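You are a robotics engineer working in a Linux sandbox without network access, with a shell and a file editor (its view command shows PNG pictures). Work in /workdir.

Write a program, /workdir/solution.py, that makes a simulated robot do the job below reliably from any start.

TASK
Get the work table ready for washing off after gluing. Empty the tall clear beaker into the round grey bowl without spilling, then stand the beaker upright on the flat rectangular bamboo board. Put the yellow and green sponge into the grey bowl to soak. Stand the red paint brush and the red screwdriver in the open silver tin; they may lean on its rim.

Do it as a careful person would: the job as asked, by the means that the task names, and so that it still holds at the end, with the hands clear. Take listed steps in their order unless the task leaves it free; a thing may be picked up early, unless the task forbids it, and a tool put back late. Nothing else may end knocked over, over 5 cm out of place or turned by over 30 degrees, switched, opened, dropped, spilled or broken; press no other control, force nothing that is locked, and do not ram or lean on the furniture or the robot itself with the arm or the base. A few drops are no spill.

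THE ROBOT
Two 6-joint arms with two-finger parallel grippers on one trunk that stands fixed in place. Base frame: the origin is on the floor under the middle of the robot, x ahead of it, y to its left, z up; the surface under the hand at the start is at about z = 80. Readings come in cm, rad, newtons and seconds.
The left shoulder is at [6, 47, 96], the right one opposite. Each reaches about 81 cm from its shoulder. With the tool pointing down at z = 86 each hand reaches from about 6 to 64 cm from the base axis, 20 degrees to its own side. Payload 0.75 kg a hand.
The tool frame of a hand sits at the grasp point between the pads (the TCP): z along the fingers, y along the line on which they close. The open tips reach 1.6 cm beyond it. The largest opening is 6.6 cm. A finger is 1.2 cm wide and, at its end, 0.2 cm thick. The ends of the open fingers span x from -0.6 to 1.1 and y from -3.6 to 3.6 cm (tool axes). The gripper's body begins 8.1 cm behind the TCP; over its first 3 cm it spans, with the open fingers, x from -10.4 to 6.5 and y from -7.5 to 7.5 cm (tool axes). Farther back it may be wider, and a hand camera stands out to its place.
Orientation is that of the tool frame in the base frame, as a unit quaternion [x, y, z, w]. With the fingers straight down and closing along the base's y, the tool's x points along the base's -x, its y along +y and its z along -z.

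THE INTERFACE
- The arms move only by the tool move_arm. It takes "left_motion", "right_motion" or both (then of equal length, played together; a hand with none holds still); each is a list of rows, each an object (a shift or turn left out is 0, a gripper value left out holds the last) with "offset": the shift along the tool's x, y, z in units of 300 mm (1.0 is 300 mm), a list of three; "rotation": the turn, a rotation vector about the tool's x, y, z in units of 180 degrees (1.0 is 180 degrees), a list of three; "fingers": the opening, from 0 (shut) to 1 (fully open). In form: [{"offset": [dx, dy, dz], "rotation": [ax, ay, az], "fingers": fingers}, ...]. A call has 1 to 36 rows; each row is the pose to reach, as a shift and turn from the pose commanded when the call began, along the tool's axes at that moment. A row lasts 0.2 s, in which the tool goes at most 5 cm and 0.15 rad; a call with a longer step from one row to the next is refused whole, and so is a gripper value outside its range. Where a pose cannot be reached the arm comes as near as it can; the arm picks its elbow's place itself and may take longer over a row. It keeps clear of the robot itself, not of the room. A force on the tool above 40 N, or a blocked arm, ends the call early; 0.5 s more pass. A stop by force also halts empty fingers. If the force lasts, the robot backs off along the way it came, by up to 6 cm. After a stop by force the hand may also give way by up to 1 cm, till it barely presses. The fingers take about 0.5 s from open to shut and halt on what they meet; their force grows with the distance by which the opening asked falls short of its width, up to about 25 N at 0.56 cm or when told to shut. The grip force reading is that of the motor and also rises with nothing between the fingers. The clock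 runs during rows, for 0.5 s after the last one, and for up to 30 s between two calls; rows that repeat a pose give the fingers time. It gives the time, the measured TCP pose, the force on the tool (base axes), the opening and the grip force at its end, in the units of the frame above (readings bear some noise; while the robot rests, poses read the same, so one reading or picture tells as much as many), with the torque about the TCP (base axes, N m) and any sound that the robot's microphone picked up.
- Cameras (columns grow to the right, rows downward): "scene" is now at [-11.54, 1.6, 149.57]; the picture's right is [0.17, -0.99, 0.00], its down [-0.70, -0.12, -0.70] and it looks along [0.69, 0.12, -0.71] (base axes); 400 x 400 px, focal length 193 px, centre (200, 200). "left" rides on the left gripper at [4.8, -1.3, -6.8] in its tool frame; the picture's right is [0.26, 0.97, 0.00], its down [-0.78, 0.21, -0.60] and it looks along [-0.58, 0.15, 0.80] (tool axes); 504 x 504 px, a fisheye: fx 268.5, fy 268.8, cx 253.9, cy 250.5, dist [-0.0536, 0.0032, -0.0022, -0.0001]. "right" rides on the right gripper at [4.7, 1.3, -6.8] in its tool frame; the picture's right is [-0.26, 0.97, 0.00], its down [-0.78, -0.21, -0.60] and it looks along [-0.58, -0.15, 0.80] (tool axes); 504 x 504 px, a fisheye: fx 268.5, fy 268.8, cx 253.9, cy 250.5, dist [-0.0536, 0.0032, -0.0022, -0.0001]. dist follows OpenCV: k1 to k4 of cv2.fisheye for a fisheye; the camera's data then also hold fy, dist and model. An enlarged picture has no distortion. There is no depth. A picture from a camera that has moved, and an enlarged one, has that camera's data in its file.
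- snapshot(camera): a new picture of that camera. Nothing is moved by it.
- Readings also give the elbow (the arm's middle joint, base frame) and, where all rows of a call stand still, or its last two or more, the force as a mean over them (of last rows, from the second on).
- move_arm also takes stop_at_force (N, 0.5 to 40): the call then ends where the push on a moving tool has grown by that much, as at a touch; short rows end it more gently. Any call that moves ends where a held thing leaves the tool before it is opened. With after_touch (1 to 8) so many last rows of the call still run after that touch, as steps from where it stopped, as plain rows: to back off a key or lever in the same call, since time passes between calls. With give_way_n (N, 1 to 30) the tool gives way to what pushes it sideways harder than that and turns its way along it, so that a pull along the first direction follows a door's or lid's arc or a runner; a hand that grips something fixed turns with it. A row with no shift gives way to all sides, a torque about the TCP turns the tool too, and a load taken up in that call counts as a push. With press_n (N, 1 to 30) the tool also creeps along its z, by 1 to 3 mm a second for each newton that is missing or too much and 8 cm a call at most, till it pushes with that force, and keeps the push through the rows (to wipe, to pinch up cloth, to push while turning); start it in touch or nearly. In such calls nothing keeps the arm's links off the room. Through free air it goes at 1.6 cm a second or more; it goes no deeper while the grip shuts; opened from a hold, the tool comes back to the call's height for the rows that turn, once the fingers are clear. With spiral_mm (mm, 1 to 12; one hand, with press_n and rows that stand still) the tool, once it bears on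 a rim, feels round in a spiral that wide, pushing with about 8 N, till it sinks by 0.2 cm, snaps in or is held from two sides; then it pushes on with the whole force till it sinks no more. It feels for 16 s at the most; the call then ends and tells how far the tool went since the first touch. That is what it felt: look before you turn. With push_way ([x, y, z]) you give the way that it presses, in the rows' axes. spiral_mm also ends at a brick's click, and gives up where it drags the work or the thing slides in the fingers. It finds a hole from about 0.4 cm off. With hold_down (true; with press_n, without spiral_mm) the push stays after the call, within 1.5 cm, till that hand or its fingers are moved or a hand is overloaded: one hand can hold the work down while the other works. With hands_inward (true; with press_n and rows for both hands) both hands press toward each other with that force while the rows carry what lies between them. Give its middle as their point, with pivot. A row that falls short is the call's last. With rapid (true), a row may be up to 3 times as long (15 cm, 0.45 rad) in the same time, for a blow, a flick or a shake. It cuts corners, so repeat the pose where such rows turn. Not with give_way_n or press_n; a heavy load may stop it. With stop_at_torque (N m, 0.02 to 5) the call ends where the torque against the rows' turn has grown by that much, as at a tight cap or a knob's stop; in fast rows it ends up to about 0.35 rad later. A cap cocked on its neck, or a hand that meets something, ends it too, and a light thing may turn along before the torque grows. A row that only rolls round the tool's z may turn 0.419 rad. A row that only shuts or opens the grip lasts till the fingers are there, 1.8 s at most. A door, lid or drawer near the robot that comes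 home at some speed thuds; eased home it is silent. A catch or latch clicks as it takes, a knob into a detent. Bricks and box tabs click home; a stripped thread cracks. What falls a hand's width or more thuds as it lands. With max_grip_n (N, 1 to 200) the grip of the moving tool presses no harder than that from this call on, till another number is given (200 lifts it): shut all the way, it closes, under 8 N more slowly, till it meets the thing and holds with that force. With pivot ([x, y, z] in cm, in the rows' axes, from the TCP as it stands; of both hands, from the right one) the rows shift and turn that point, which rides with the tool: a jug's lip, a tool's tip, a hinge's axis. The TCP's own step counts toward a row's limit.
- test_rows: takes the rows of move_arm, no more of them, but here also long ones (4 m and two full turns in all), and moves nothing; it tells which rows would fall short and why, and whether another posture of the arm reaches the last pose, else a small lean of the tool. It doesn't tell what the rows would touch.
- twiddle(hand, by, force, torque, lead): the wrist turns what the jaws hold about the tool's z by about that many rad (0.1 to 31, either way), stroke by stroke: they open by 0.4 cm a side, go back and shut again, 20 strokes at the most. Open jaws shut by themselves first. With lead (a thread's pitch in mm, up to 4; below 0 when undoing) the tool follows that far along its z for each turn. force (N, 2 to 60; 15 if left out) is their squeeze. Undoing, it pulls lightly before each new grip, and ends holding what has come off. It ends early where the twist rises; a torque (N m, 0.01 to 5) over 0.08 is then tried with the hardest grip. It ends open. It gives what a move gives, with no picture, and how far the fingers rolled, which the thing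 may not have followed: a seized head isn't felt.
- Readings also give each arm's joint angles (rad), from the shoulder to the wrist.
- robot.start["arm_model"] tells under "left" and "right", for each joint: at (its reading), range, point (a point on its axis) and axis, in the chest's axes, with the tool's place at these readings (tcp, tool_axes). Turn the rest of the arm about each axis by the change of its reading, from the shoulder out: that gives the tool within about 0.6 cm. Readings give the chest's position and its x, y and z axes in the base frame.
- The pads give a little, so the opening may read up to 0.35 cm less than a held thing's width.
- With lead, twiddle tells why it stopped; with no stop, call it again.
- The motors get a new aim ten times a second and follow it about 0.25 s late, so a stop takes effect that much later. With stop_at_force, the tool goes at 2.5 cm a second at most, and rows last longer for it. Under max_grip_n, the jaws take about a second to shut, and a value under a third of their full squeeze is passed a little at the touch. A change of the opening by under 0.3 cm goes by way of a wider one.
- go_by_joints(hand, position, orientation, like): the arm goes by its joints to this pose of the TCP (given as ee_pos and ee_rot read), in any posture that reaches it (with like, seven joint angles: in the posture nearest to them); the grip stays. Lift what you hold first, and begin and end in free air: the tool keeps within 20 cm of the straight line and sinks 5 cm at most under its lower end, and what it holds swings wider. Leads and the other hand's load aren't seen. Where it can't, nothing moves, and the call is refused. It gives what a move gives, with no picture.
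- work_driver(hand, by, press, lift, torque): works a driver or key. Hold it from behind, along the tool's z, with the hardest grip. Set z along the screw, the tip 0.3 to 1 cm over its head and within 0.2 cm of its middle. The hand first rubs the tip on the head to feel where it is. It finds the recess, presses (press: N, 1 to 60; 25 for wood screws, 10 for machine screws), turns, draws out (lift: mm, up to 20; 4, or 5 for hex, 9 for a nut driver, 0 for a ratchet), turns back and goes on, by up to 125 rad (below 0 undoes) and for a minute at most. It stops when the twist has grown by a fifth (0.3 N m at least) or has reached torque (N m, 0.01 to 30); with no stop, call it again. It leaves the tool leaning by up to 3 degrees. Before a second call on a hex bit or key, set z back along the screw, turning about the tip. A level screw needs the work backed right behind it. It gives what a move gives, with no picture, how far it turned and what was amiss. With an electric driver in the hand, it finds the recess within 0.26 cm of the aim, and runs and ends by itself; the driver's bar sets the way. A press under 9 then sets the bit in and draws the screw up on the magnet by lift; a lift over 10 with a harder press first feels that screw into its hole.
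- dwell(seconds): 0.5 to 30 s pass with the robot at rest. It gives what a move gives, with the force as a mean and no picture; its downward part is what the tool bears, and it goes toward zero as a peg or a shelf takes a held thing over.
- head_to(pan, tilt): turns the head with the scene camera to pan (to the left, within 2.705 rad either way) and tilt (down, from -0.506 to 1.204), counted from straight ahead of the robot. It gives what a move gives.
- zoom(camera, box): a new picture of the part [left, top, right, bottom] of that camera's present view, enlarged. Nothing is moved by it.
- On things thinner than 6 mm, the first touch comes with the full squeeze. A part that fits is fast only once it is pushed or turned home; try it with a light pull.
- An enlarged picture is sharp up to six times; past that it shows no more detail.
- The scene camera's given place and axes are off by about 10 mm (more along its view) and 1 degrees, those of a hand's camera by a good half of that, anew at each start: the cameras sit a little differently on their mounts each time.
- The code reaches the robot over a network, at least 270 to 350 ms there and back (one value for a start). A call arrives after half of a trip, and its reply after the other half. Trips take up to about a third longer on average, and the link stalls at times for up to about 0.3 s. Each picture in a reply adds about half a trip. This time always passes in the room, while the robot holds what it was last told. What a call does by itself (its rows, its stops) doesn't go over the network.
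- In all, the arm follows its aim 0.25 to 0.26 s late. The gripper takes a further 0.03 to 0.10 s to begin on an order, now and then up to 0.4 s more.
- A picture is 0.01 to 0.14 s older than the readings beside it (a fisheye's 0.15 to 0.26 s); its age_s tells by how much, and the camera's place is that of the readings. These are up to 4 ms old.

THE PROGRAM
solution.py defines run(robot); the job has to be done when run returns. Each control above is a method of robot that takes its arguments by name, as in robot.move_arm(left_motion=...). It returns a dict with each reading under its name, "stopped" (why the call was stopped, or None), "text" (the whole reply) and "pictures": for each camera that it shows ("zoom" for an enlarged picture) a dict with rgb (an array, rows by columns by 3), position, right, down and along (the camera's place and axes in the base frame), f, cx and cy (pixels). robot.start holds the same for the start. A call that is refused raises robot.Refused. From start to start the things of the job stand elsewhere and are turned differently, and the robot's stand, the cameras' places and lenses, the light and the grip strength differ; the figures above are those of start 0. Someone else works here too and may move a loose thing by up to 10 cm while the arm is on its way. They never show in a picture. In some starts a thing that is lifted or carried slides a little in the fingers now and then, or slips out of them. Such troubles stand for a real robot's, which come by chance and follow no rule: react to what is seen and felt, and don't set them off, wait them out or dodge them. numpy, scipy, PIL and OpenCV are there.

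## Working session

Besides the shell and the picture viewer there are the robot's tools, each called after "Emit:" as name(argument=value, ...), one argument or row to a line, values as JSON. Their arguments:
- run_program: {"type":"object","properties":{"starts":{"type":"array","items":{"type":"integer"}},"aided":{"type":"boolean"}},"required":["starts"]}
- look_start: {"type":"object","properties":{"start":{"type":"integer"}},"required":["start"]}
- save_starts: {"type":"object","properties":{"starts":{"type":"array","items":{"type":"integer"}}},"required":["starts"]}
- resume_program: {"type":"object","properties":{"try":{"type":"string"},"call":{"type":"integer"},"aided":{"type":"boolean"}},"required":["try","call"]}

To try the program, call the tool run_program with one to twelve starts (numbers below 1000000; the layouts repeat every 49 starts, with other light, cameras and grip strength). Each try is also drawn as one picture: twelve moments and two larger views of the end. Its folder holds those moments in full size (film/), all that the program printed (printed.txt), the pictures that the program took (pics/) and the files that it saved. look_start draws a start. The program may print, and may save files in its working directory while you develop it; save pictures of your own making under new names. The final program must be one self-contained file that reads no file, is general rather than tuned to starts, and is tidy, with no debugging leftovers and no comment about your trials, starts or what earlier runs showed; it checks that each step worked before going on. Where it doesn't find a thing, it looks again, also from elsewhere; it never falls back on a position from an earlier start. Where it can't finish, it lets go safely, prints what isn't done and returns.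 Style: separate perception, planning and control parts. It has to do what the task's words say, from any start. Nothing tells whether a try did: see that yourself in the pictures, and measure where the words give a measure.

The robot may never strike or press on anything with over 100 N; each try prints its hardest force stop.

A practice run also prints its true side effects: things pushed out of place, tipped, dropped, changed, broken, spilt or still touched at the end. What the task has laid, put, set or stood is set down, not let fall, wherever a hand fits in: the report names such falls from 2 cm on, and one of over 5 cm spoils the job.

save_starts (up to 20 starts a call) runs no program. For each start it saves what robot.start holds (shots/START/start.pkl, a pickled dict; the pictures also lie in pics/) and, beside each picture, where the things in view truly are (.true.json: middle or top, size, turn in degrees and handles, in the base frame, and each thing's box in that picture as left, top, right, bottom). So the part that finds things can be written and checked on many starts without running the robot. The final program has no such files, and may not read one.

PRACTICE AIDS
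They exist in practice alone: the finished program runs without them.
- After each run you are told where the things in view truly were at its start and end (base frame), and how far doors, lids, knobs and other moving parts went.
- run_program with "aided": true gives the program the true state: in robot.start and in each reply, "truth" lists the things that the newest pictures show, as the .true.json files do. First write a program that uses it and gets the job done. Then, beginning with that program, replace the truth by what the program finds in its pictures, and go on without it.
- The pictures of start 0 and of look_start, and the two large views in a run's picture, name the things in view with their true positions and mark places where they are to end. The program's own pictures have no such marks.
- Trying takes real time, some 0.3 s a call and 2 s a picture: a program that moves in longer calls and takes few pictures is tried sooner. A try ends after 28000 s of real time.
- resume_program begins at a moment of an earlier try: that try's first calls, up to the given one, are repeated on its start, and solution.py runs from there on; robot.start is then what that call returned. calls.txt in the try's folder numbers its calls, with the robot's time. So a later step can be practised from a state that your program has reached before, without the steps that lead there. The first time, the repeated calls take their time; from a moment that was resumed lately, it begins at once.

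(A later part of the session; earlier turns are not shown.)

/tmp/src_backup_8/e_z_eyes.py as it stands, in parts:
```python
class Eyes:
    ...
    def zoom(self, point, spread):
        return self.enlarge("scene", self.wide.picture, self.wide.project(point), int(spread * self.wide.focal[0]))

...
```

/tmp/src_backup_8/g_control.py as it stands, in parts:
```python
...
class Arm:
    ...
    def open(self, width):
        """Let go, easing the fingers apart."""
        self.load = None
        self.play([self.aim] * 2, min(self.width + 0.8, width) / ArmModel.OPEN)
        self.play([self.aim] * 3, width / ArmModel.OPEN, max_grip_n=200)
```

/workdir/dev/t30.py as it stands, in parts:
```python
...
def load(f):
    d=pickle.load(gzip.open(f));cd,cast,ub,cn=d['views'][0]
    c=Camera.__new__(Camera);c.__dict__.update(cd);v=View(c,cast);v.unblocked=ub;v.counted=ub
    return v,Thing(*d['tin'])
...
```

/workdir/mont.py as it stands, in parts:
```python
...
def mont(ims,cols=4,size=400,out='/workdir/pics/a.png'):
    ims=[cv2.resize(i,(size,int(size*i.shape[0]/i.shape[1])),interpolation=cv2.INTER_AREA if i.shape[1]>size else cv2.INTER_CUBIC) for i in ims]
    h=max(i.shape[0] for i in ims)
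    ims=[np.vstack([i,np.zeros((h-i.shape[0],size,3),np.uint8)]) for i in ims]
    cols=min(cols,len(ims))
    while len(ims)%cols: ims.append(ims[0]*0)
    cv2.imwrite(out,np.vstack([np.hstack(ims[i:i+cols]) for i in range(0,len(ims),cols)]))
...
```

```bash
cd /workdir; for s in 4019 4022 4043; do ls runs/061_start$s/pics/*zoom.png | sed 's/.*\///;s/_zoom.png//' | tr '\n' ' '; echo; done; cat mont.py | head -20
```

```text
005 006 007 008 009 010 013 015 018 028 030 040 045 055 059 062 080 081 086 095 096 100 102 105 119 121 122 124 134 144 145 146 150 152 154 174 175 176 177 180 182 184 199 201 202 204 213 222 223 224 227 228 229 230 231 
006 007 008 009 010 011 014 016 019 028 031 041 046 060 063 070 071 072 073 076 079 094 095 100 109 110 115 117 121 124 126 142 144 145 148 156 169 170 171 174 177 179 196 197 198 199 202 204 206 220 222 223 226 234 244 245 246 248 249 250 251 252 
005 006 007 008 009 010 013 015 018 027 030 040 045 058 061 064 082 083 088 098 099 103 105 107 123 125 127 129 138 149 150 151 155 157 159 179 180 181 182 185 187 189 202 205 206 208 216 227 228 229 232 233 234 235 236 
import sys,cv2,numpy as np
def mont(ims,cols=4,size=400,out='/workdir/pics/a.png'):
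    ims=[cv2.resize(i,(size,int(size*i.shape[0]/i.shape[1])),interpolation=cv2.INTER_AREA if i.shape[1]>size else cv2.INTER_CUBIC) for i in ims]
    h=max(i.shape[0] for i in ims)
    ims=[np.vstack([i,np.zeros((h-i.shape[0],size,3),np.uint8)]) for i in ims]
    cols=min(cols,len(ims))
    while len(ims)%cols: ims.append(ims[0]*0)
    cv2.imwrite(out,np.vstack([np.hstack(ims[i:i+cols]) for i in range(0,len(ims),cols)]))
if __name__=='__main__':
    ims=[]
    for f in sys.argv[3:]:
        i=cv2.imread(f);cv2.putText(i,f.split('/')[-1][:-4],(3,14),0,.5,(255,0,255),1);ims.append(i)
    mont(ims,int(sys.argv[1]),int(sys.argv[2]))
```

```bash
cd /workdir; p() { r=$1; shift; for n in "$@"; do echo runs/061_start$r/pics/${n}_zoom.png; done; }; python3 mont.py 4 340 $(p 4019 150 154 176 184) $(p 4022 174 179 198 206) $(p 4043 155 159 181 189)
```

```text
(no output)
```

View /workdir/pics/a.png

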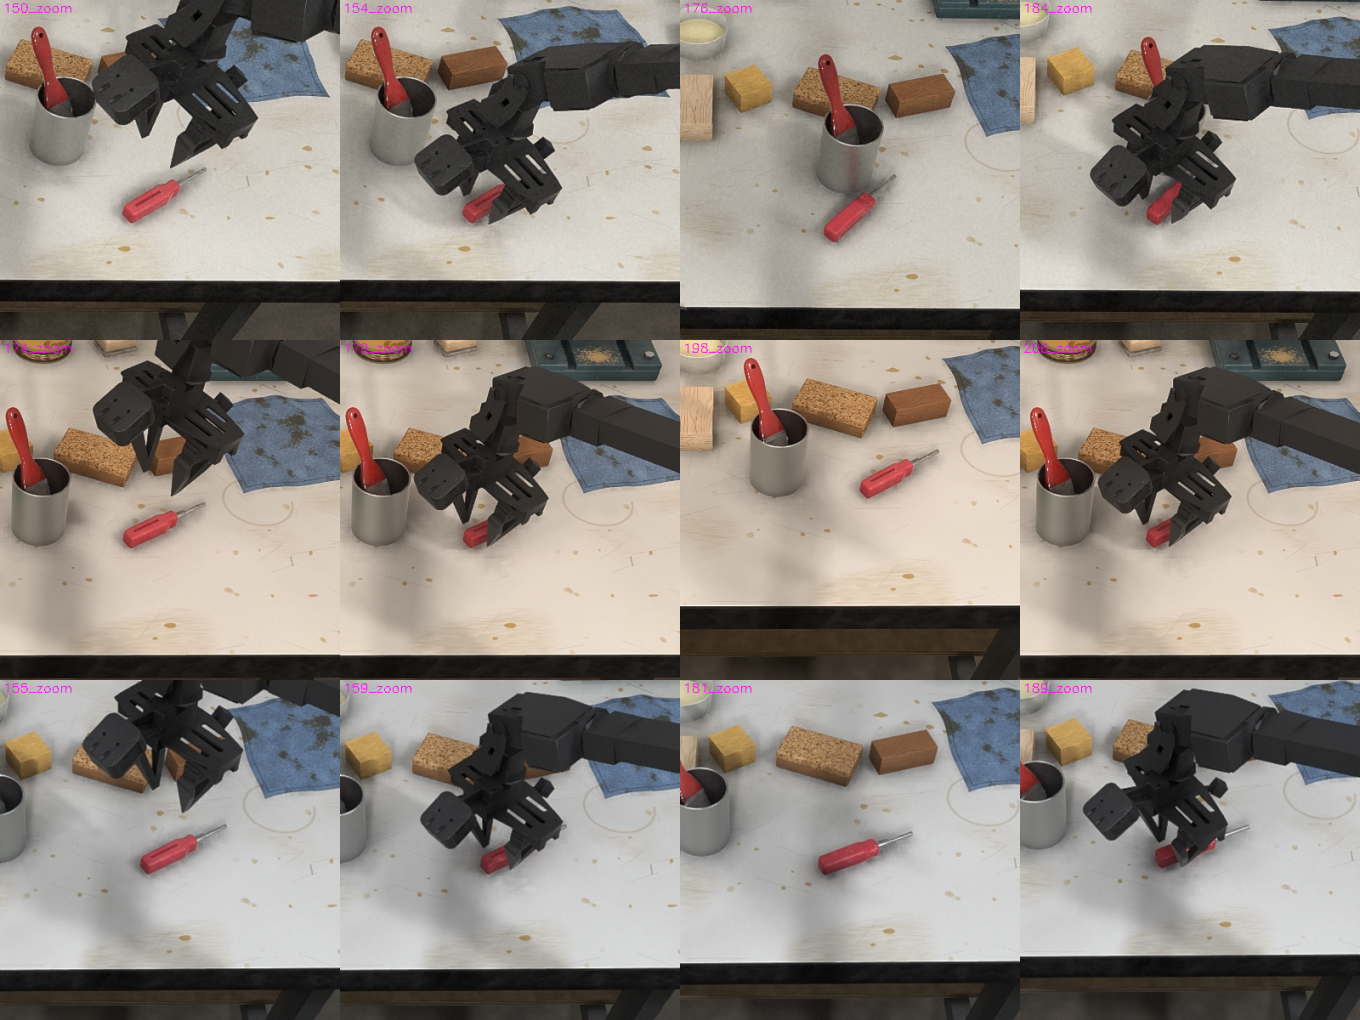

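```bash
cd /workdir; python3 - <<'E'
import glob,cv2,numpy as np
from mont import mont
ims=[]
for r in sorted(glob.glob('runs/061_*')):
    z=sorted(glob.glob(r+'/pics/*zoom.png'))
    # last look at the bowl, and the last head look at the tin
    import json
    head=[f for f in z if json.load(open(f[:-4]+'.json'))['position'][0]<0]
    i=np.hstack([cv2.resize(cv2.imread(f),(400,400),interpolation=cv2.INTER_AREA)[20:300] for f in (head[-1],head[-2],head[-3])])
    i=np.hstack([i[:,80:320],i[:,500:700],i[:,900:1100]])
    cv2.putText(i,r[-4:],(3,20),0,.7,(255,0,255),2);ims.append(i)
mont(ims,3,520)
E
```

```text
(no output)
```

View /workdir/pics/a.png

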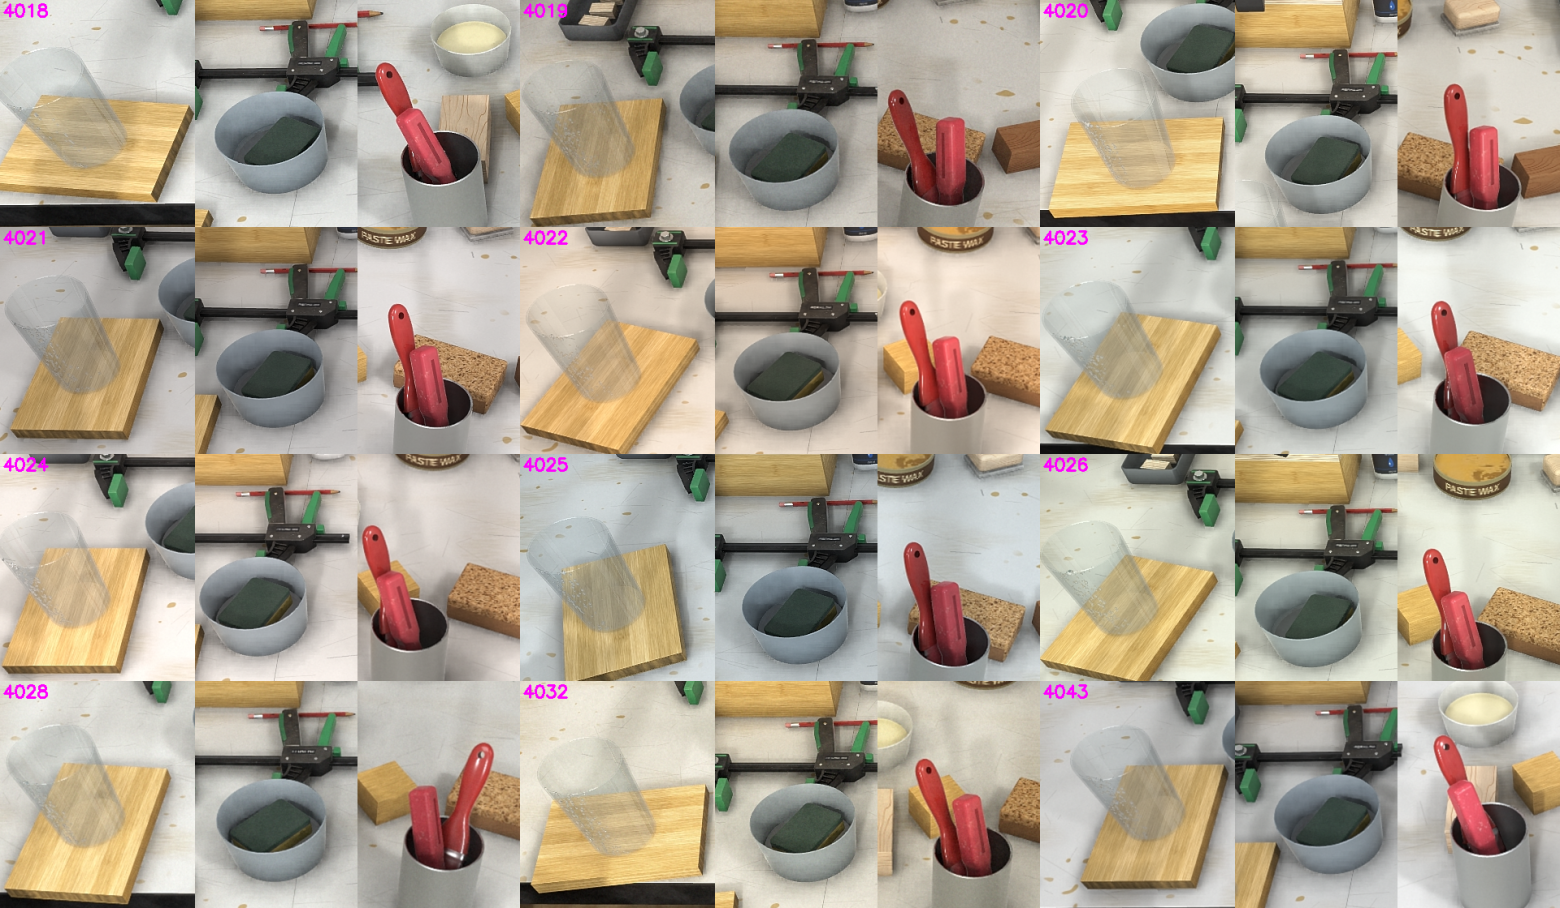

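```bash
cd /workdir; ls runs/061_start4028/pics/*zoom.png | sed 's/.*\///;s/_zoom.png//' | tr '\n' ' '; echo; python3 - <<'E'
import glob,cv2
from mont import mont
z=sorted(glob.glob('runs/061_start4028/pics/*zoom.png'))
calls=[l.split() for l in open('runs/061_start4028/calls.txt') if 'zoom' in l]
print(len(z),len(calls),[c[0] for c in calls])
ims=[]
for f,c in zip(z,calls):
    n=int(c[0])
    if n in (113,115,116,167,168,169,171,179) or 190<=n<=212:
        i=cv2.imread(f);cv2.putText(i,'call %d %ss'%(n,c[1]),(3,24),0,.8,(255,0,255),2);ims.append(i)
mont(ims[:15],5,300)
E
```

```text
005 006 007 008 009 010 013 015 018 027 030 040 045 060 063 066 086 087 092 101 102 106 108 113 114 115 116 119 121 123 138 141 142 149 150 151 152 170 171 172 173 176 178 180 194 196 197 199 200 201 203 212 220 221 222 223 225 227 228 230 239 250 251 252 255 257 260 275 277 278 280 289 298 299 300 302 303 305 306 307 
80 80 ['5', '6', '7', '8', '9', '10', '12', '14', '16', '23', '25', '31', '35', '47', '49', '52', '68', '69', '73', '81', '82', '85', '87', '91', '92', '93', '94', '96', '98', '100', '113', '115', '116', '122', '123', '124', '125', '141', '142', '143', '144', '146', '148', '150', '162', '164', '165', '167', '168', '169', '171', '179', '186', '187', '188', '189', '191', '193', '194', '196', '204', '214', '215', '216', '219', '221', '223', '237', '239', '240', '242', '250', '259', '260', '261', '263', '264', '265', '266', '267']
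```

View /workdir/pics/a.png

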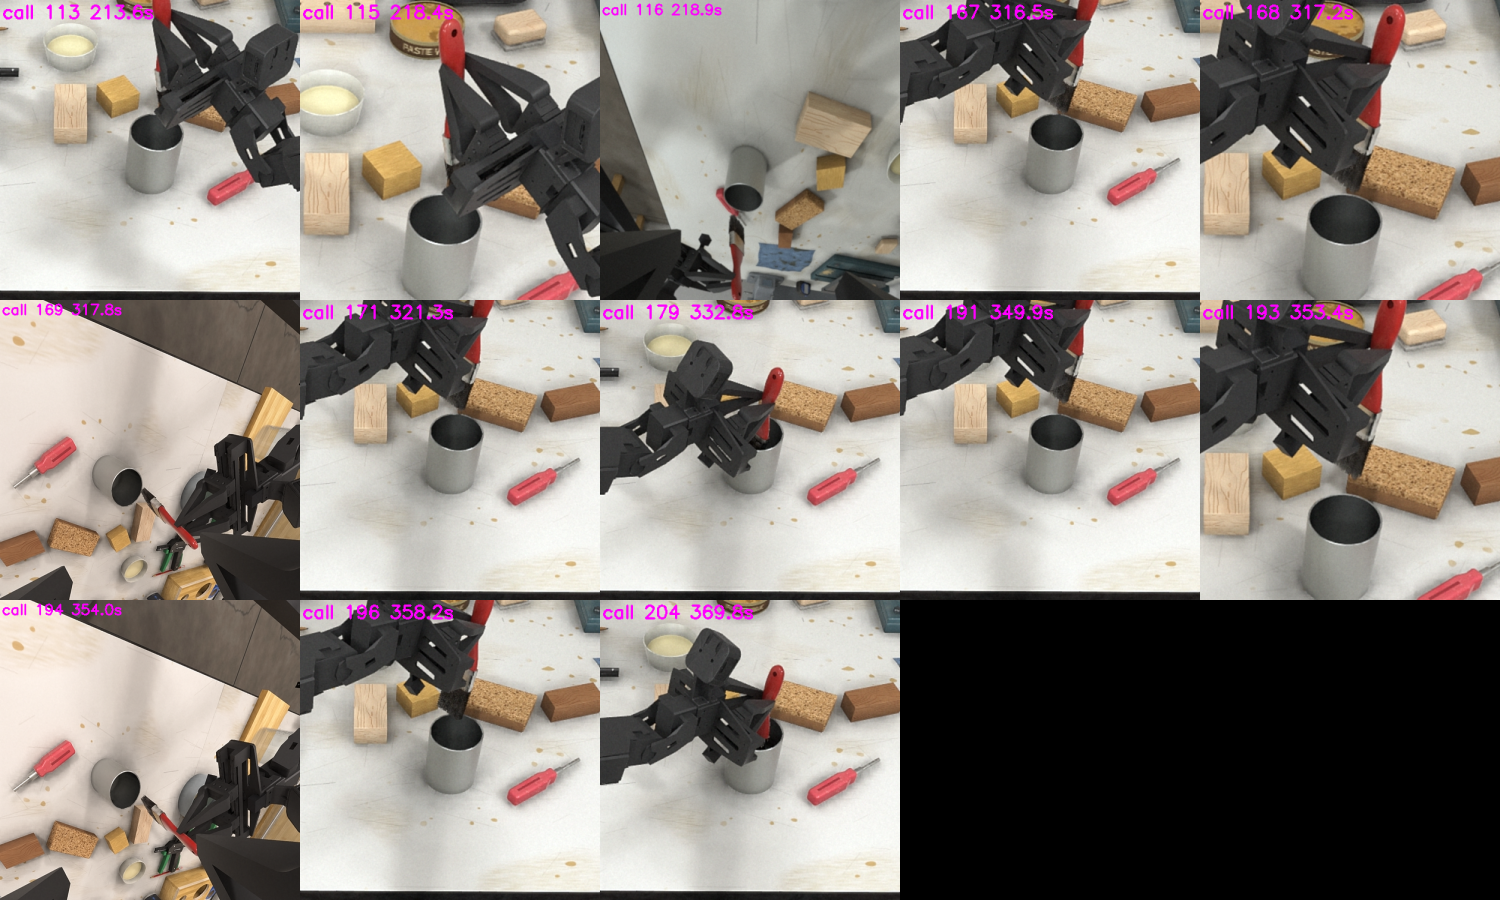

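Emit:
run_program(
  starts=[4044,4045,4046,4047,4048,4049,4050,4051,4053,4054,4056,4063],
)

```text
start 4044: the program ran to its end; ended at 383 s after 202 calls; force stops 0; side effects: none; picture: runs/062_start4044/film.png
truly, at the start (base frame, cm): tall plastic beaker middle [35.4, 16.0, 86.0], turned -111.0 degrees; grey water bowl middle [55.0, 30.0, 83.0], turned -90.0 degrees; bamboo panel middle [43.0, 45.0, 80.9], turned 0.0 degrees; sponge middle [50.1, 11.3, 81.6]; paint brush middle [36.0, -11.6, 80.6], turned 118.0 degrees; brush tin middle [53.6, -1.3, 84.2], turned -7.0 degrees; red screwdriver middle [51.5, -24.7, 81.1], turned 129.0 degrees; maple glue block middle [62.0, 10.0, 81.6], turned 0.0 degrees
truly, at the end (base frame, cm): tall plastic beaker middle [42.9, 44.7, 87.9], turned -66.0 degrees; grey water bowl middle [55.0, 30.0, 83.0], turned -90.0 degrees; bamboo panel middle [43.0, 45.0, 80.9], turned 0.0 degrees; sponge middle [55.2, 29.9, 82.0]; paint brush middle [56.1, 0.4, 87.7], turned -145.0 degrees; brush tin middle [54.2, -0.9, 84.2], turned -7.0 degrees; red screwdriver middle [53.8, -1.0, 86.7], turned -135.0 degrees
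truly, parts that move: green trigger clamp jaw slides from 0 (shut) to 150 (open) mm: 120 at the start, 120 to 120 on the way, 120 at the end; green trigger clamp trigger turns from 0 (shut) to 22 (open) degrees: -0 at the start, -0 to -0 on the way, -0 at the end; green trigger clamp release button slides from 0 (shut) to 5 (open) mm: -0 at the start, -0 to -0 on the way, -0 at the end; front parallel clamp handle turns from -2880 (shut) to 2880 (open) degrees: 0 at the start, 0 to 0 on the way, 0 at the end; front parallel clamp release button slides from 0 (shut) to 5 (open) mm: -0 at the start, -0 to -0 on the way, -0 at the end; vice jaw slides from 0 (shut) to 80 (open) mm: -0 at the start, -0 to -0 on the way, -0 at the end; drill switch turns from -12 (shut) to 12 (open) degrees: -12 at the start, -12 to -12 on the way, -12 at the end; drill chuck turns from 0 (shut) to 360 (open) degrees: 0 at the start, 0 to 0 on the way, 0 at the end
Trouble: the paint brush is no longer between the fingers.
The job is done.

start 4045: the program ran to its end; ended at 327 s after 175 calls; force stops 0; side effects: none; picture: runs/062_start4045/film.png
truly, at the start (base frame, cm): tall plastic beaker middle [41.4, 22.5, 86.0], turned -98.0 degrees; grey water bowl middle [55.0, 25.0, 83.0], turned -90.0 degrees; bamboo panel middle [41.1, 44.4, 80.9], turned 82.0 degrees; sponge middle [37.6, 5.2, 81.6]; paint brush middle [37.2, -7.8, 80.6], turned 142.0 degrees; brush tin middle [51.5, -8.6, 84.2], turned -73.0 degrees; red screwdriver middle [48.9, -35.0, 81.1], turned -114.0 degrees
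truly, at the end (base frame, cm): tall plastic beaker middle [40.9, 44.4, 87.9], turned -76.0 degrees; grey water bowl middle [55.0, 25.0, 83.0], turned -90.0 degrees; bamboo panel middle [41.1, 44.4, 80.9], turned 82.0 degrees; sponge middle [54.8, 24.0, 82.0]; paint brush middle [53.6, -6.3, 87.9], turned -129.0 degrees; brush tin middle [52.1, -8.2, 84.2], turned -71.0 degrees; red screwdriver middle [52.8, -9.0, 86.5], turned -146.0 degrees; front parallel clamp handle middle [31.3, 67.7, 84.4], turned to 0.0 degrees (shut -2880.0, open 2880.0)
truly, parts that move: long trigger clamp jaw slides from 0 (shut) to 610 (open) mm: 444.8 at the start, 444.8 to 444.8 on the way, 444.8 at the end; front parallel clamp handle turns from -2880 (shut) to 2880 (open) degrees: 0 at the start, 0 to 0 on the way, 0 at the end; green trigger clamp jaw slides from 0 (shut) to 150 (open) mm: 120 at the start, 120 to 120 on the way, 120 at the end; green trigger clamp trigger turns from 0 (shut) to 22 (open) degrees: -0 at the start, -0 to -0 on the way, -0 at the end; green trigger clamp release button slides from 0 (shut) to 5 (open) mm: -0 at the start, -0 to -0 on the way, -0 at the end; front parallel clamp release button slides from 0 (shut) to 5 (open) mm: -0 at the start, -0 to -0 on the way, -0 at the end; front parallel clamp jaw slides from 0 (shut) to 600 (open) mm: 444.9 at the start, 444.9 to 444.9 on the way, 444.9 at the end
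The job is done.

start 4046: the program ran to its end; ended at 359 s after 197 calls; force stops 0; side effects: none; picture: runs/062_start4046/film.png
truly, at the start (base frame, cm): tall plastic beaker middle [35.9, 29.7, 86.0], turned -15.0 degrees; grey water bowl middle [55.0, 30.0, 83.0], turned -90.0 degrees; bamboo panel middle [44.0, 49.1, 80.9], turned -155.0 degrees; sponge middle [46.6, 1.2, 81.6]; paint brush middle [33.8, 0.2, 80.6], turned 67.0 degrees; brush tin middle [51.7, -13.0, 84.2], turned -133.0 degrees; red screwdriver middle [43.3, -27.2, 81.1], turned 169.0 degrees
truly, at the end (base frame, cm): tall plastic beaker middle [43.7, 48.6, 87.9], turned 10.0 degrees; grey water bowl middle [55.0, 30.0, 83.0], turned -90.0 degrees; bamboo panel middle [44.0, 49.1, 80.9], turned -155.0 degrees; sponge middle [55.5, 29.9, 82.0]; paint brush middle [54.4, -10.8, 87.9], turned -138.0 degrees; brush tin middle [52.5, -12.3, 84.2], turned -131.0 degrees; red screwdriver middle [53.0, -13.1, 86.6], turned -150.0 degrees
truly, parts that move: green trigger clamp jaw slides from 0 (shut) to 150 (open) mm: 120 at the start, 120 to 120 on the way, 120 at the end; green trigger clamp trigger turns from 0 (shut) to 22 (open) degrees: -0 at the start, -0 to -0 on the way, -0 at the end; green trigger clamp release button slides from 0 (shut) to 5 (open) mm: -0 at the start, -0 to -0 on the way, -0 at the end; front parallel clamp handle turns from -2880 (shut) to 2880 (open) degrees: 0 at the start, 0 to 0 on the way, 0 at the end; front parallel clamp release button slides from 0 (shut) to 5 (open) mm: -0 at the start, -0 to -0 on the way, -0 at the end; vice jaw slides from 0 (shut) to 80 (open) mm: -0 at the start, -0 to -0 on the way, -0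 at the end
Trouble: the paint brush is no longer between the fingers.
The job is done.

start 4047: the program ran to its end; ended at 378 s after 201 calls; force stops 0; side effects: none; picture: runs/062_start4047/film.png
truly, at the start (base frame, cm): tall plastic beaker middle [34.1, 16.2, 86.0], turned -174.0 degrees; grey water bowl middle [55.0, 20.0, 83.0], turned -90.0 degrees; bamboo panel middle [38.8, 37.5, 80.9], turned 93.0 degrees; sponge middle [40.9, 3.3, 81.6]; paint brush middle [36.2, -28.8, 80.6], turned -56.0 degrees; brush tin middle [51.3, -12.3, 84.2], turned -43.0 degrees; red screwdriver middle [52.9, -44.3, 81.1], turned -55.0 degrees; short walnut brace middle [65.0, -32.0, 81.5], turned -74.0 degrees; blue shop rag middle [70.1, -49.3, 80.1], its own corners [[58.3, -40.7, 80.1], [60.9, -60.0, 80.1], [80.4, -57.5, 80.2], [77.9, -38.3, 80.2]], 100% lying open
truly, at the end (base frame, cm): tall plastic beaker middle [38.8, 37.8, 87.9], turned -155.0 degrees; grey water bowl middle [55.0, 20.0, 83.0], turned -90.0 degrees; bamboo panel middle [38.8, 37.5, 80.9], turned 93.0 degrees; sponge middle [55.0, 20.0, 82.0]; paint brush middle [54.0, -10.8, 87.9], turned -149.0 degrees; brush tin middle [51.9, -12.0, 84.2], turned -43.0 degrees; grey sander stand middle [71.8, 171.6, 37.5], turned -90.0 degrees; red screwdriver middle [51.8, -12.0, 86.5], turned -146.0 degrees; long trigger clamp release button middle [26.5, 66.6, 108.1], slid to -0.0 (shut 0.0, open 0.5); long trigger clamp jaw middle [26.4, 72.8, 107.8], slid to 44.48 (shut 0.0, open 61.0); front parallel clamp handle middle [31.5, 62.6, 84.4], turned to 0.0 degrees (shut -2880.0, open 2880.0); front parallel clamp release button middle [26.2, 67.3, 84.4], slid to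 -0.0 (shut 0.0, open 0.5); side parallel clamp jaw middle [22.1, 72.2, 88.6], slid to 62.63 (shut 0.0, open 66.0)
truly, parts that move: long trigger clamp jaw slides from 0 (shut) to 610 (open) mm: 444.8 at the start, 444.8 to 444.8 on the way, 444.8 at the end; front parallel clamp handle turns from -2880 (shut) to 2880 (open) degrees: 0 at the start, 0 to 0 on the way, 0 at the end; front parallel clamp release button slides from 0 (shut) to 5 (open) mm: -0 at the start, -0 to -0 on the way, -0 at the end; side parallel clamp release button slides from 0 (shut) to 5 (open) mm: -0 at the start, -0 to -0 on the way, -0 at the end; side parallel clamp jaw slides from 0 (shut) to 660 (open) mm: 626.3 at the start, 626.3 to 626.3 on the way, 626.3 at the end; long trigger clamp release button slides from 0 (shut) to 5 (open) mm: -0 at the start, -0 to -0 on the way, -0 at the end; green trigger clamp jaw slides from 0 (shut) to 150 (open) mm: 120 at the start, 120 to 120 on the way, 120 at the end; green trigger clamp trigger turns from 0 (shut) to 22 (open) degrees: -0 at the start, -0 to -0 on the way, -0 at the end
Trouble: the fingers shut without the paint brush between them.
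The job is done.

start 4048: the program ran to its end; ended at 337 s after 183 calls; force stops 0; side effects: none; picture: runs/062_start4048/film.png
truly, at the start (base frame, cm): tall plastic beaker middle [38.7, 30.7, 86.0], turned 172.0 degrees; grey water bowl middle [55.0, 30.0, 83.0], turned -90.0 degrees; bamboo panel middle [43.0, 45.0, 80.9], turned 0.0 degrees; sponge middle [43.6, 12.2, 81.6]; paint brush middle [37.2, -12.6, 80.6], turned 69.0 degrees; brush tin middle [49.7, -2.0, 84.2], turned 53.0 degrees; red screwdriver middle [42.6, -25.7, 81.1], turned 170.0 degrees
truly, at the end (base frame, cm): tall plastic beaker middle [42.8, 45.1, 87.9], turned -174.0 degrees; grey water bowl middle [55.0, 30.0, 83.0], turned -90.0 degrees; bamboo panel middle [43.0, 45.0, 80.9], turned 0.0 degrees; sponge middle [55.4, 31.0, 82.0]; paint brush middle [52.2, 0.1, 88.0], turned -140.0 degrees; brush tin middle [50.3, -1.4, 84.2], turned 51.0 degrees; red screwdriver middle [50.2, -1.4, 86.6], turned -143.0 degrees
truly, parts that move: green trigger clamp jaw slides from 0 (shut) to 150 (open) mm: 120 at the start, 120 to 120 on the way, 120 at the end; green trigger clamp trigger turns from 0 (shut) to 22 (open) degrees: -0 at the start, -0 to -0 on the way, -0 at the end; green trigger clamp release button slides from 0 (shut) to 5 (open) mm: -0 at the start, -0 to -0 on the way, -0 at the end; front parallel clamp handle turns from -2880 (shut) to 2880 (open) degrees: 0 at the start, 0 to 0 on the way, 0 at the end; front parallel clamp release button slides from 0 (shut) to 5 (open) mm: -0 at the start, -0 to -0 on the way, -0 at the end
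The job is done.

start 4049: the program ran to its end; ended at 354 s after 184 calls; force stops 0; side effects: none; picture: runs/062_start4049/film.png
truly, at the start (base frame, cm): tall plastic beaker middle [43.8, 30.1, 86.0], turned -178.0 degrees; grey water bowl middle [60.0, 30.0, 83.0], turned -90.0 degrees; bamboo panel middle [44.8, 46.7, 80.9], turned 174.0 degrees; sponge middle [54.5, 9.2, 81.6]; paint brush middle [43.7, -5.2, 80.6], turned 30.0 degrees; brush tin middle [58.0, -7.2, 84.2], turned 116.0 degrees; red screwdriver middle [47.6, -20.1, 81.1], turned 8.0 degrees
truly, at the end (base frame, cm): tall plastic beaker middle [44.2, 46.4, 87.9], turned -162.0 degrees; grey water bowl middle [60.0, 30.0, 83.0], turned -90.0 degrees; bamboo panel middle [44.8, 46.7, 80.9], turned 174.0 degrees; sponge middle [59.9, 30.0, 82.0]; paint brush middle [60.5, -5.8, 87.9], turned -148.0 degrees; brush tin middle [58.4, -7.0, 84.2], turned 117.0 degrees; red screwdriver middle [58.6, -7.5, 86.5], turned -152.0 degrees
truly, parts that move: long trigger clamp release button slides from 0 (shut) to 5 (open) mm: -0 at the start, -0 to -0 on the way, -0 at the end; long trigger clamp trigger turns from 0 (shut) to 22 (open) degrees: -0 at the start, -0 to -0 on the way, -0 at the end; green trigger clamp jaw slides from 0 (shut) to 150 (open) mm: 120 at the start, 120 to 120 on the way, 120 at the end; green trigger clamp trigger turns from 0 (shut) to 22 (open) degrees: -0 at the start, -0 to -0 on the way, -0 at the end; green trigger clamp release button slides from 0 (shut) to 5 (open) mm: -0 at the start, -0 to -0 on the way, -0 at the end; front parallel clamp handle turns from -2880 (shut) to 2880 (open) degrees: 0 at the start, 0 to 0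 on the way, 0 at the end; front parallel clamp release button slides from 0 (shut) to 5 (open) mm: -0 at the start, -0 to -0 on the way, -0 at the end; long trigger clamp jaw slides from 0 (shut) to 610 (open) mm: 444.8 at the start, 444.8 to 444.8 on the way, 444.8 at the end
The job is done.

start 4050: the program ran to its end; ended at 321 s after 178 calls; force stops 0; side effects: none; picture: runs/062_start4050/film.png
truly, at the start (base frame, cm): tall plastic beaker middle [34.0, 30.1, 86.0], turned 15.0 degrees; grey water bowl middle [55.0, 30.0, 83.0], turned -90.0 degrees; bamboo panel middle [43.1, 49.3, 80.9], turned 13.0 degrees; sponge middle [39.3, 10.6, 81.6]; paint brush middle [39.8, -5.7, 80.6], turned -74.0 degrees; brush tin middle [50.4, -6.6, 84.2], turned 29.0 degrees; red screwdriver middle [52.3, -38.2, 81.1], turned -89.0 degrees
truly, at the end (base frame, cm): tall plastic beaker middle [42.8, 49.3, 87.9], turned 43.0 degrees; grey water bowl middle [55.0, 30.0, 83.0], turned -90.0 degrees; bamboo panel middle [43.1, 49.3, 80.9], turned 13.0 degrees; sponge middle [54.8, 29.0, 82.0]; paint brush middle [52.8, -4.4, 87.9], turned -136.0 degrees; brush tin middle [51.0, -6.1, 84.2], turned 31.0 degrees; red screwdriver middle [51.2, -6.4, 86.6], turned -141.0 degrees
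truly, parts that move: green trigger clamp jaw slides from 0 (shut) to 150 (open) mm: 120 at the start, 120 to 120 on the way, 120 at the end; green trigger clamp trigger turns from 0 (shut) to 22 (open) degrees: -0 at the start, -0 to -0 on the way, -0 at the end; green trigger clamp release button slides from 0 (shut) to 5 (open) mm: -0 at the start, -0 to -0 on the way, -0 at the end; front parallel clamp handle turns from -2880 (shut) to 2880 (open) degrees: 0 at the start, 0 to 0 on the way, 0 at the end; front parallel clamp release button slides from 0 (shut) to 5 (open) mm: -0 at the start, -0 to -0 on the way, -0 at the end; long trigger clamp jaw slides from 0 (shut) to 610 (open) mm: 444.8 at the start, 444.8 to 444.8 on the way, 444.8 at the end; vice jaw slides from 0 (shut) to 80 (open) mm: -0 at the start, -0 to -0 on the way, -0 at the end; vice screw bar turns from 0 (shut) to 4680 (open) degrees: -0 at the start, -0 to -0 on the way, -0 at the end
The job is done.

start 4051: the program ran to its end; ended at 350 s after 178 calls; force stops 0; side effects: none; picture: runs/062_start4051/film.png
truly, at the start (base frame, cm): tall plastic beaker middle [41.0, 22.8, 86.0], turned 97.0 degrees; grey water bowl middle [55.0, 30.0, 83.0], turned -90.0 degrees; bamboo panel middle [42.3, 49.8, 80.9], turned -172.0 degrees; sponge middle [34.6, 10.0, 81.6]; paint brush middle [40.2, -1.4, 80.6], turned -163.0 degrees; brush tin middle [54.2, -6.9, 84.2], turned -2.0 degrees; grey sander stand middle [71.7, 181.6, 37.5], turned -90.0 degrees; red screwdriver middle [50.1, -23.2, 81.1], turned 19.0 degrees; maple glue block middle [62.0, 10.0, 81.6], turned 0.0 degrees
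truly, at the end (base frame, cm): tall plastic beaker middle [42.3, 50.5, 87.9], turned 127.0 degrees; grey water bowl middle [55.0, 30.0, 83.0], turned -90.0 degrees; bamboo panel middle [42.3, 49.8, 80.9], turned -172.0 degrees; sponge middle [54.6, 28.9, 82.0]; paint brush middle [56.9, -4.9, 88.0], turned -142.0 degrees; brush tin middle [54.9, -6.3, 84.2], turned -3.0 degrees; red screwdriver middle [54.8, -6.3, 86.5], turned -136.0 degrees
truly, parts that move: long trigger clamp trigger turns from 0 (shut) to 22 (open) degrees: -0 at the start, -0 to -0 on the way, -0 at the end; green trigger clamp jaw slides from 0 (shut) to 150 (open) mm: 120 at the start, 120 to 120 on the way, 120 at the end; green trigger clamp trigger turns from 0 (shut) to 22 (open) degrees: -0 at the start, -0 to -0 on the way, -0 at the end; green trigger clamp release button slides from 0 (shut) to 5 (open) mm: -0 at the start, -0 to -0 on the way, -0 at the end; front parallel clamp handle turns from -2880 (shut) to 2880 (open) degrees: 0 at the start, 0 to 0 on the way, 0 at the end; front parallel clamp release button slides from 0 (shut) to 5 (open) mm: -0 at the start, -0 to -0 on the way, -0 at the end; front parallel clamp jaw slides from 0 (shut) to 600 (open) mm: 444.9 at the start, 444.9 to 444.9 on the way, 444.9 at the end
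The job is done.

start 4053: the program ran to its end; ended at 334 s after 173 calls; force stops 0; side effects: none; picture: runs/062_start4053/film.png
truly, at the start (base frame, cm): tall plastic beaker middle [34.4, 24.8, 86.0], turned 12.0 degrees; grey water bowl middle [55.0, 30.0, 83.0], turned -90.0 degrees; bamboo panel middle [37.6, 49.7, 80.9], turned 90.0 degrees; sponge middle [49.9, 7.3, 81.6]; paint brush middle [35.7, -2.2, 80.6], turned -38.0 degrees; brush tin middle [49.8, -13.9, 84.2], turned -55.0 degrees; grey sander stand middle [71.7, 181.6, 37.5], turned -90.0 degrees; red screwdriver middle [34.9, -21.2, 81.1], turned -148.0 degrees; maple glue block middle [62.0, 10.0, 81.6], turned 0.0 degrees
truly, at the end (base frame, cm): tall plastic beaker middle [37.6, 49.2, 87.9], turned 65.0 degrees; grey water bowl middle [55.0, 30.0, 83.0], turned -90.0 degrees; bamboo panel middle [37.6, 49.7, 80.9], turned 90.0 degrees; sponge middle [55.4, 29.9, 82.0]; paint brush middle [52.3, -12.0, 88.0], turned -139.0 degrees; brush tin middle [50.3, -13.5, 84.2], turned -55.0 degrees; red screwdriver middle [50.6, -14.0, 86.5], turned -151.0 degrees
truly, parts that move: long trigger clamp trigger turns from 0 (shut) to 22 (open) degrees: -0 at the start, -0 to -0 on the way, -0 at the end; green trigger clamp jaw slides from 0 (shut) to 150 (open) mm: 120 at the start, 120 to 120 on the way, 120 at the end; green trigger clamp trigger turns from 0 (shut) to 22 (open) degrees: -0 at the start, -0 to -0 on the way, -0 at the end; green trigger clamp release button slides from 0 (shut) to 5 (open) mm: -0 at the start, -0 to -0 on the way, -0 at the end; front parallel clamp handle turns from -2880 (shut) to 2880 (open) degrees: 0 at the start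, 0 to 0 on the way, 0 at the end; front parallel clamp release button slides from 0 (shut) to 5 (open) mm: -0 at the start, -0 to -0 on the way, -0 at the end; front parallel clamp jaw slides from 0 (shut) to 600 (open) mm: 444.9 at the start, 444.9 to 444.9 on the way, 444.9 at the end; side parallel clamp jaw slides from 0 (shut) to 660 (open) mm: 626.3 at the start, 626.3 to 626.3 on the way, 626.3 at the end
The job is done.

start 4054: the program ran to its end; ended at 324 s after 172 calls; force stops 0; side effects: none; picture: runs/062_start4054/film.png
truly, at the start (base frame, cm): tall plastic beaker middle [35.6, 26.5, 86.0], turned -145.0 degrees; grey water bowl middle [55.0, 30.0, 83.0], turned -90.0 degrees; bamboo panel middle [37.4, 47.7, 80.9], turned 89.0 degrees; sponge middle [47.0, 9.2, 81.6]; paint brush middle [34.1, -0.5, 80.6], turned -85.0 degrees; brush tin middle [49.1, -7.8, 84.2], turned 116.0 degrees; grey sander stand middle [71.7, 181.6, 37.5], turned -90.0 degrees; red screwdriver middle [35.4, -16.4, 81.1], turned -143.0 degrees; maple glue block middle [62.0, 10.0, 81.6], turned 0.0 degrees
truly, at the end (base frame, cm): tall plastic beaker middle [37.2, 47.7, 87.9], turned -113.0 degrees; grey water bowl middle [55.0, 30.0, 83.0], turned -90.0 degrees; bamboo panel middle [37.4, 47.7, 80.9], turned 89.0 degrees; sponge middle [55.2, 31.0, 82.0]; paint brush middle [52.0, -8.8, 87.6], turned 154.0 degrees; brush tin middle [50.1, -7.8, 84.2], turned 130.0 degrees; red screwdriver middle [49.6, -6.6, 86.6], turned -150.0 degrees
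truly, parts that move: long trigger clamp trigger turns from 0 (shut) to 22 (open) degrees: -0 at the start, -0 to -0 on the way, -0 at the end; green trigger clamp jaw slides from 0 (shut) to 150 (open) mm: 120 at the start, 120 to 120 on the way, 120 at the end; green trigger clamp trigger turns from 0 (shut) to 22 (open) degrees: -0 at the start, -0 to -0 on the way, -0 at the end; green trigger clamp release button slides from 0 (shut) to 5 (open) mm: -0 at the start, -0 to -0 on the way, -0 at the end; front parallel clamp handle turns from -2880 (shut) to 2880 (open) degrees: 0 at the start, 0 to 0 on the way, 0 at the end; front parallel clamp release button slides from 0 (shut) to 5 (open) mm: -0 at the start, -0 to -0 on the way, -0 at the end; front parallel clamp jaw slides from 0 (shut) to 600 (open) mm: 444.9 at the start, 444.9 to 444.9 on the way, 444.9 at the end; side parallel clamp jaw slides from 0 (shut) to 660 (open) mm: 626.3 at the start, 626.3 to 626.3 on the way, 626.3 at the end
The job is done.

start 4056: the simulator could not run this start; take another

start 4063: the program ran to its end; ended at 310 s after 173 calls; force stops 0; side effects: none; picture: runs/062_start4063/film.png
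truly, at the start (base frame, cm): tall plastic beaker middle [34.4, 21.3, 86.0], turned -170.0 degrees; grey water bowl middle [55.0, 30.0, 83.0], turned -90.0 degrees; bamboo panel middle [39.5, 42.2, 80.9], turned 90.0 degrees; sponge middle [46.3, 15.0, 81.6]; paint brush middle [49.6, -13.1, 80.6], turned 173.0 degrees; brush tin middle [48.1, -5.0, 84.2], turned -89.0 degrees; red screwdriver middle [41.7, -25.0, 81.1], turned -175.0 degrees; maple glue block middle [62.0, 10.0, 81.6], turned 0.0 degrees
truly, at the end (base frame, cm): tall plastic beaker middle [39.3, 41.2, 87.9], turned -123.0 degrees; grey water bowl middle [55.0, 30.0, 83.0], turned -90.0 degrees; bamboo panel middle [39.5, 42.2, 80.9], turned 90.0 degrees; sponge middle [54.7, 29.0, 82.0]; paint brush middle [51.1, -3.3, 87.9], turned -148.0 degrees; brush tin middle [49.0, -4.5, 84.2], turned -87.0 degrees; red screwdriver middle [49.0, -4.7, 86.6], turned -147.0 degrees
truly, parts that move: green trigger clamp jaw slides from 0 (shut) to 150 (open) mm: 120 at the start, 120 to 120 on the way, 120 at the end; green trigger clamp trigger turns from 0 (shut) to 22 (open) degrees: -0 at the start, -0 to -0 on the way, -0 at the end; green trigger clamp release button slides from 0 (shut) to 5 (open) mm: -0 at the start, -0 to -0 on the way, -0 at the end; front parallel clamp handle turns from -2880 (shut) to 2880 (open) degrees: 0 at the start, 0 to 0 on the way, 0 at the end; front parallel clamp release button slides from 0 (shut) to 5 (open) mm: -0 at the start, -0 to -0 on the way, -0 at the end
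The job is done.
```

```bash
cd /workdir; md5sum solution.py; python3 - <<'E'
import glob,cv2,json,numpy as np
from mont import mont
for s in (10,29,11):
    for c in ('scene','left','right'):
        for t in json.load(open(f'shots/{s}/pics/000_{c}.true.json'))['things']:
            if 'parallel' in t['name'] or 'long trigger' in t['name']: print(s,c,t['name'],t.get('centre'))
ims=[]
for r in sorted(glob.glob('runs/062_*')):
    z=sorted(glob.glob(r+'/pics/*zoom.png'))
    if len(z)<20 or '4056' in r: print(r,len(z)); continue
    head=[f for f in z if json.load(open(f[:-4]+'.json'))['position'][0]<0]
    i=np.hstack([cv2.resize(cv2.imread(f),(400,400),interpolation=cv2.INTER_AREA)[20:300] for f in (head[-1],head[-2],head[-3])])
    i=np.hstack([i[:,80:320],i[:,500:700],i[:,900:1100]])
    cv2.putText(i,r[-4:],(3,20),0,.7,(255,0,255),2);ims.append(i)
mont(ims,3,480)
ims=[]
for s in (4044,4046,4047):
    r=f'runs/062_start{s}';z=sorted(glob.glob(r+'/pics/*zoom.png'))
    L=[l.split() for l in open(r+'/calls.txt')];d=next(int(l[0]) for l in L if 'dwell' in l)
    calls=[l for l in L if 'zoom' in l];k=sum(int(c[0])<d for c in calls)
    for j in (k-3,k-2,k-1,k+2,k+4):
        i=cv2.imread(z[j]);cv2.putText(i,'%d %ss'%(s,calls[j][1]),(3,24),0,.8,(255,0,255),2);ims.append(i)
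mont(ims,5,290,'/workdir/pics/b.png')
E
```

```text
d50dd64bb9ac3de7d97bcb7658130f9c  solution.py
```

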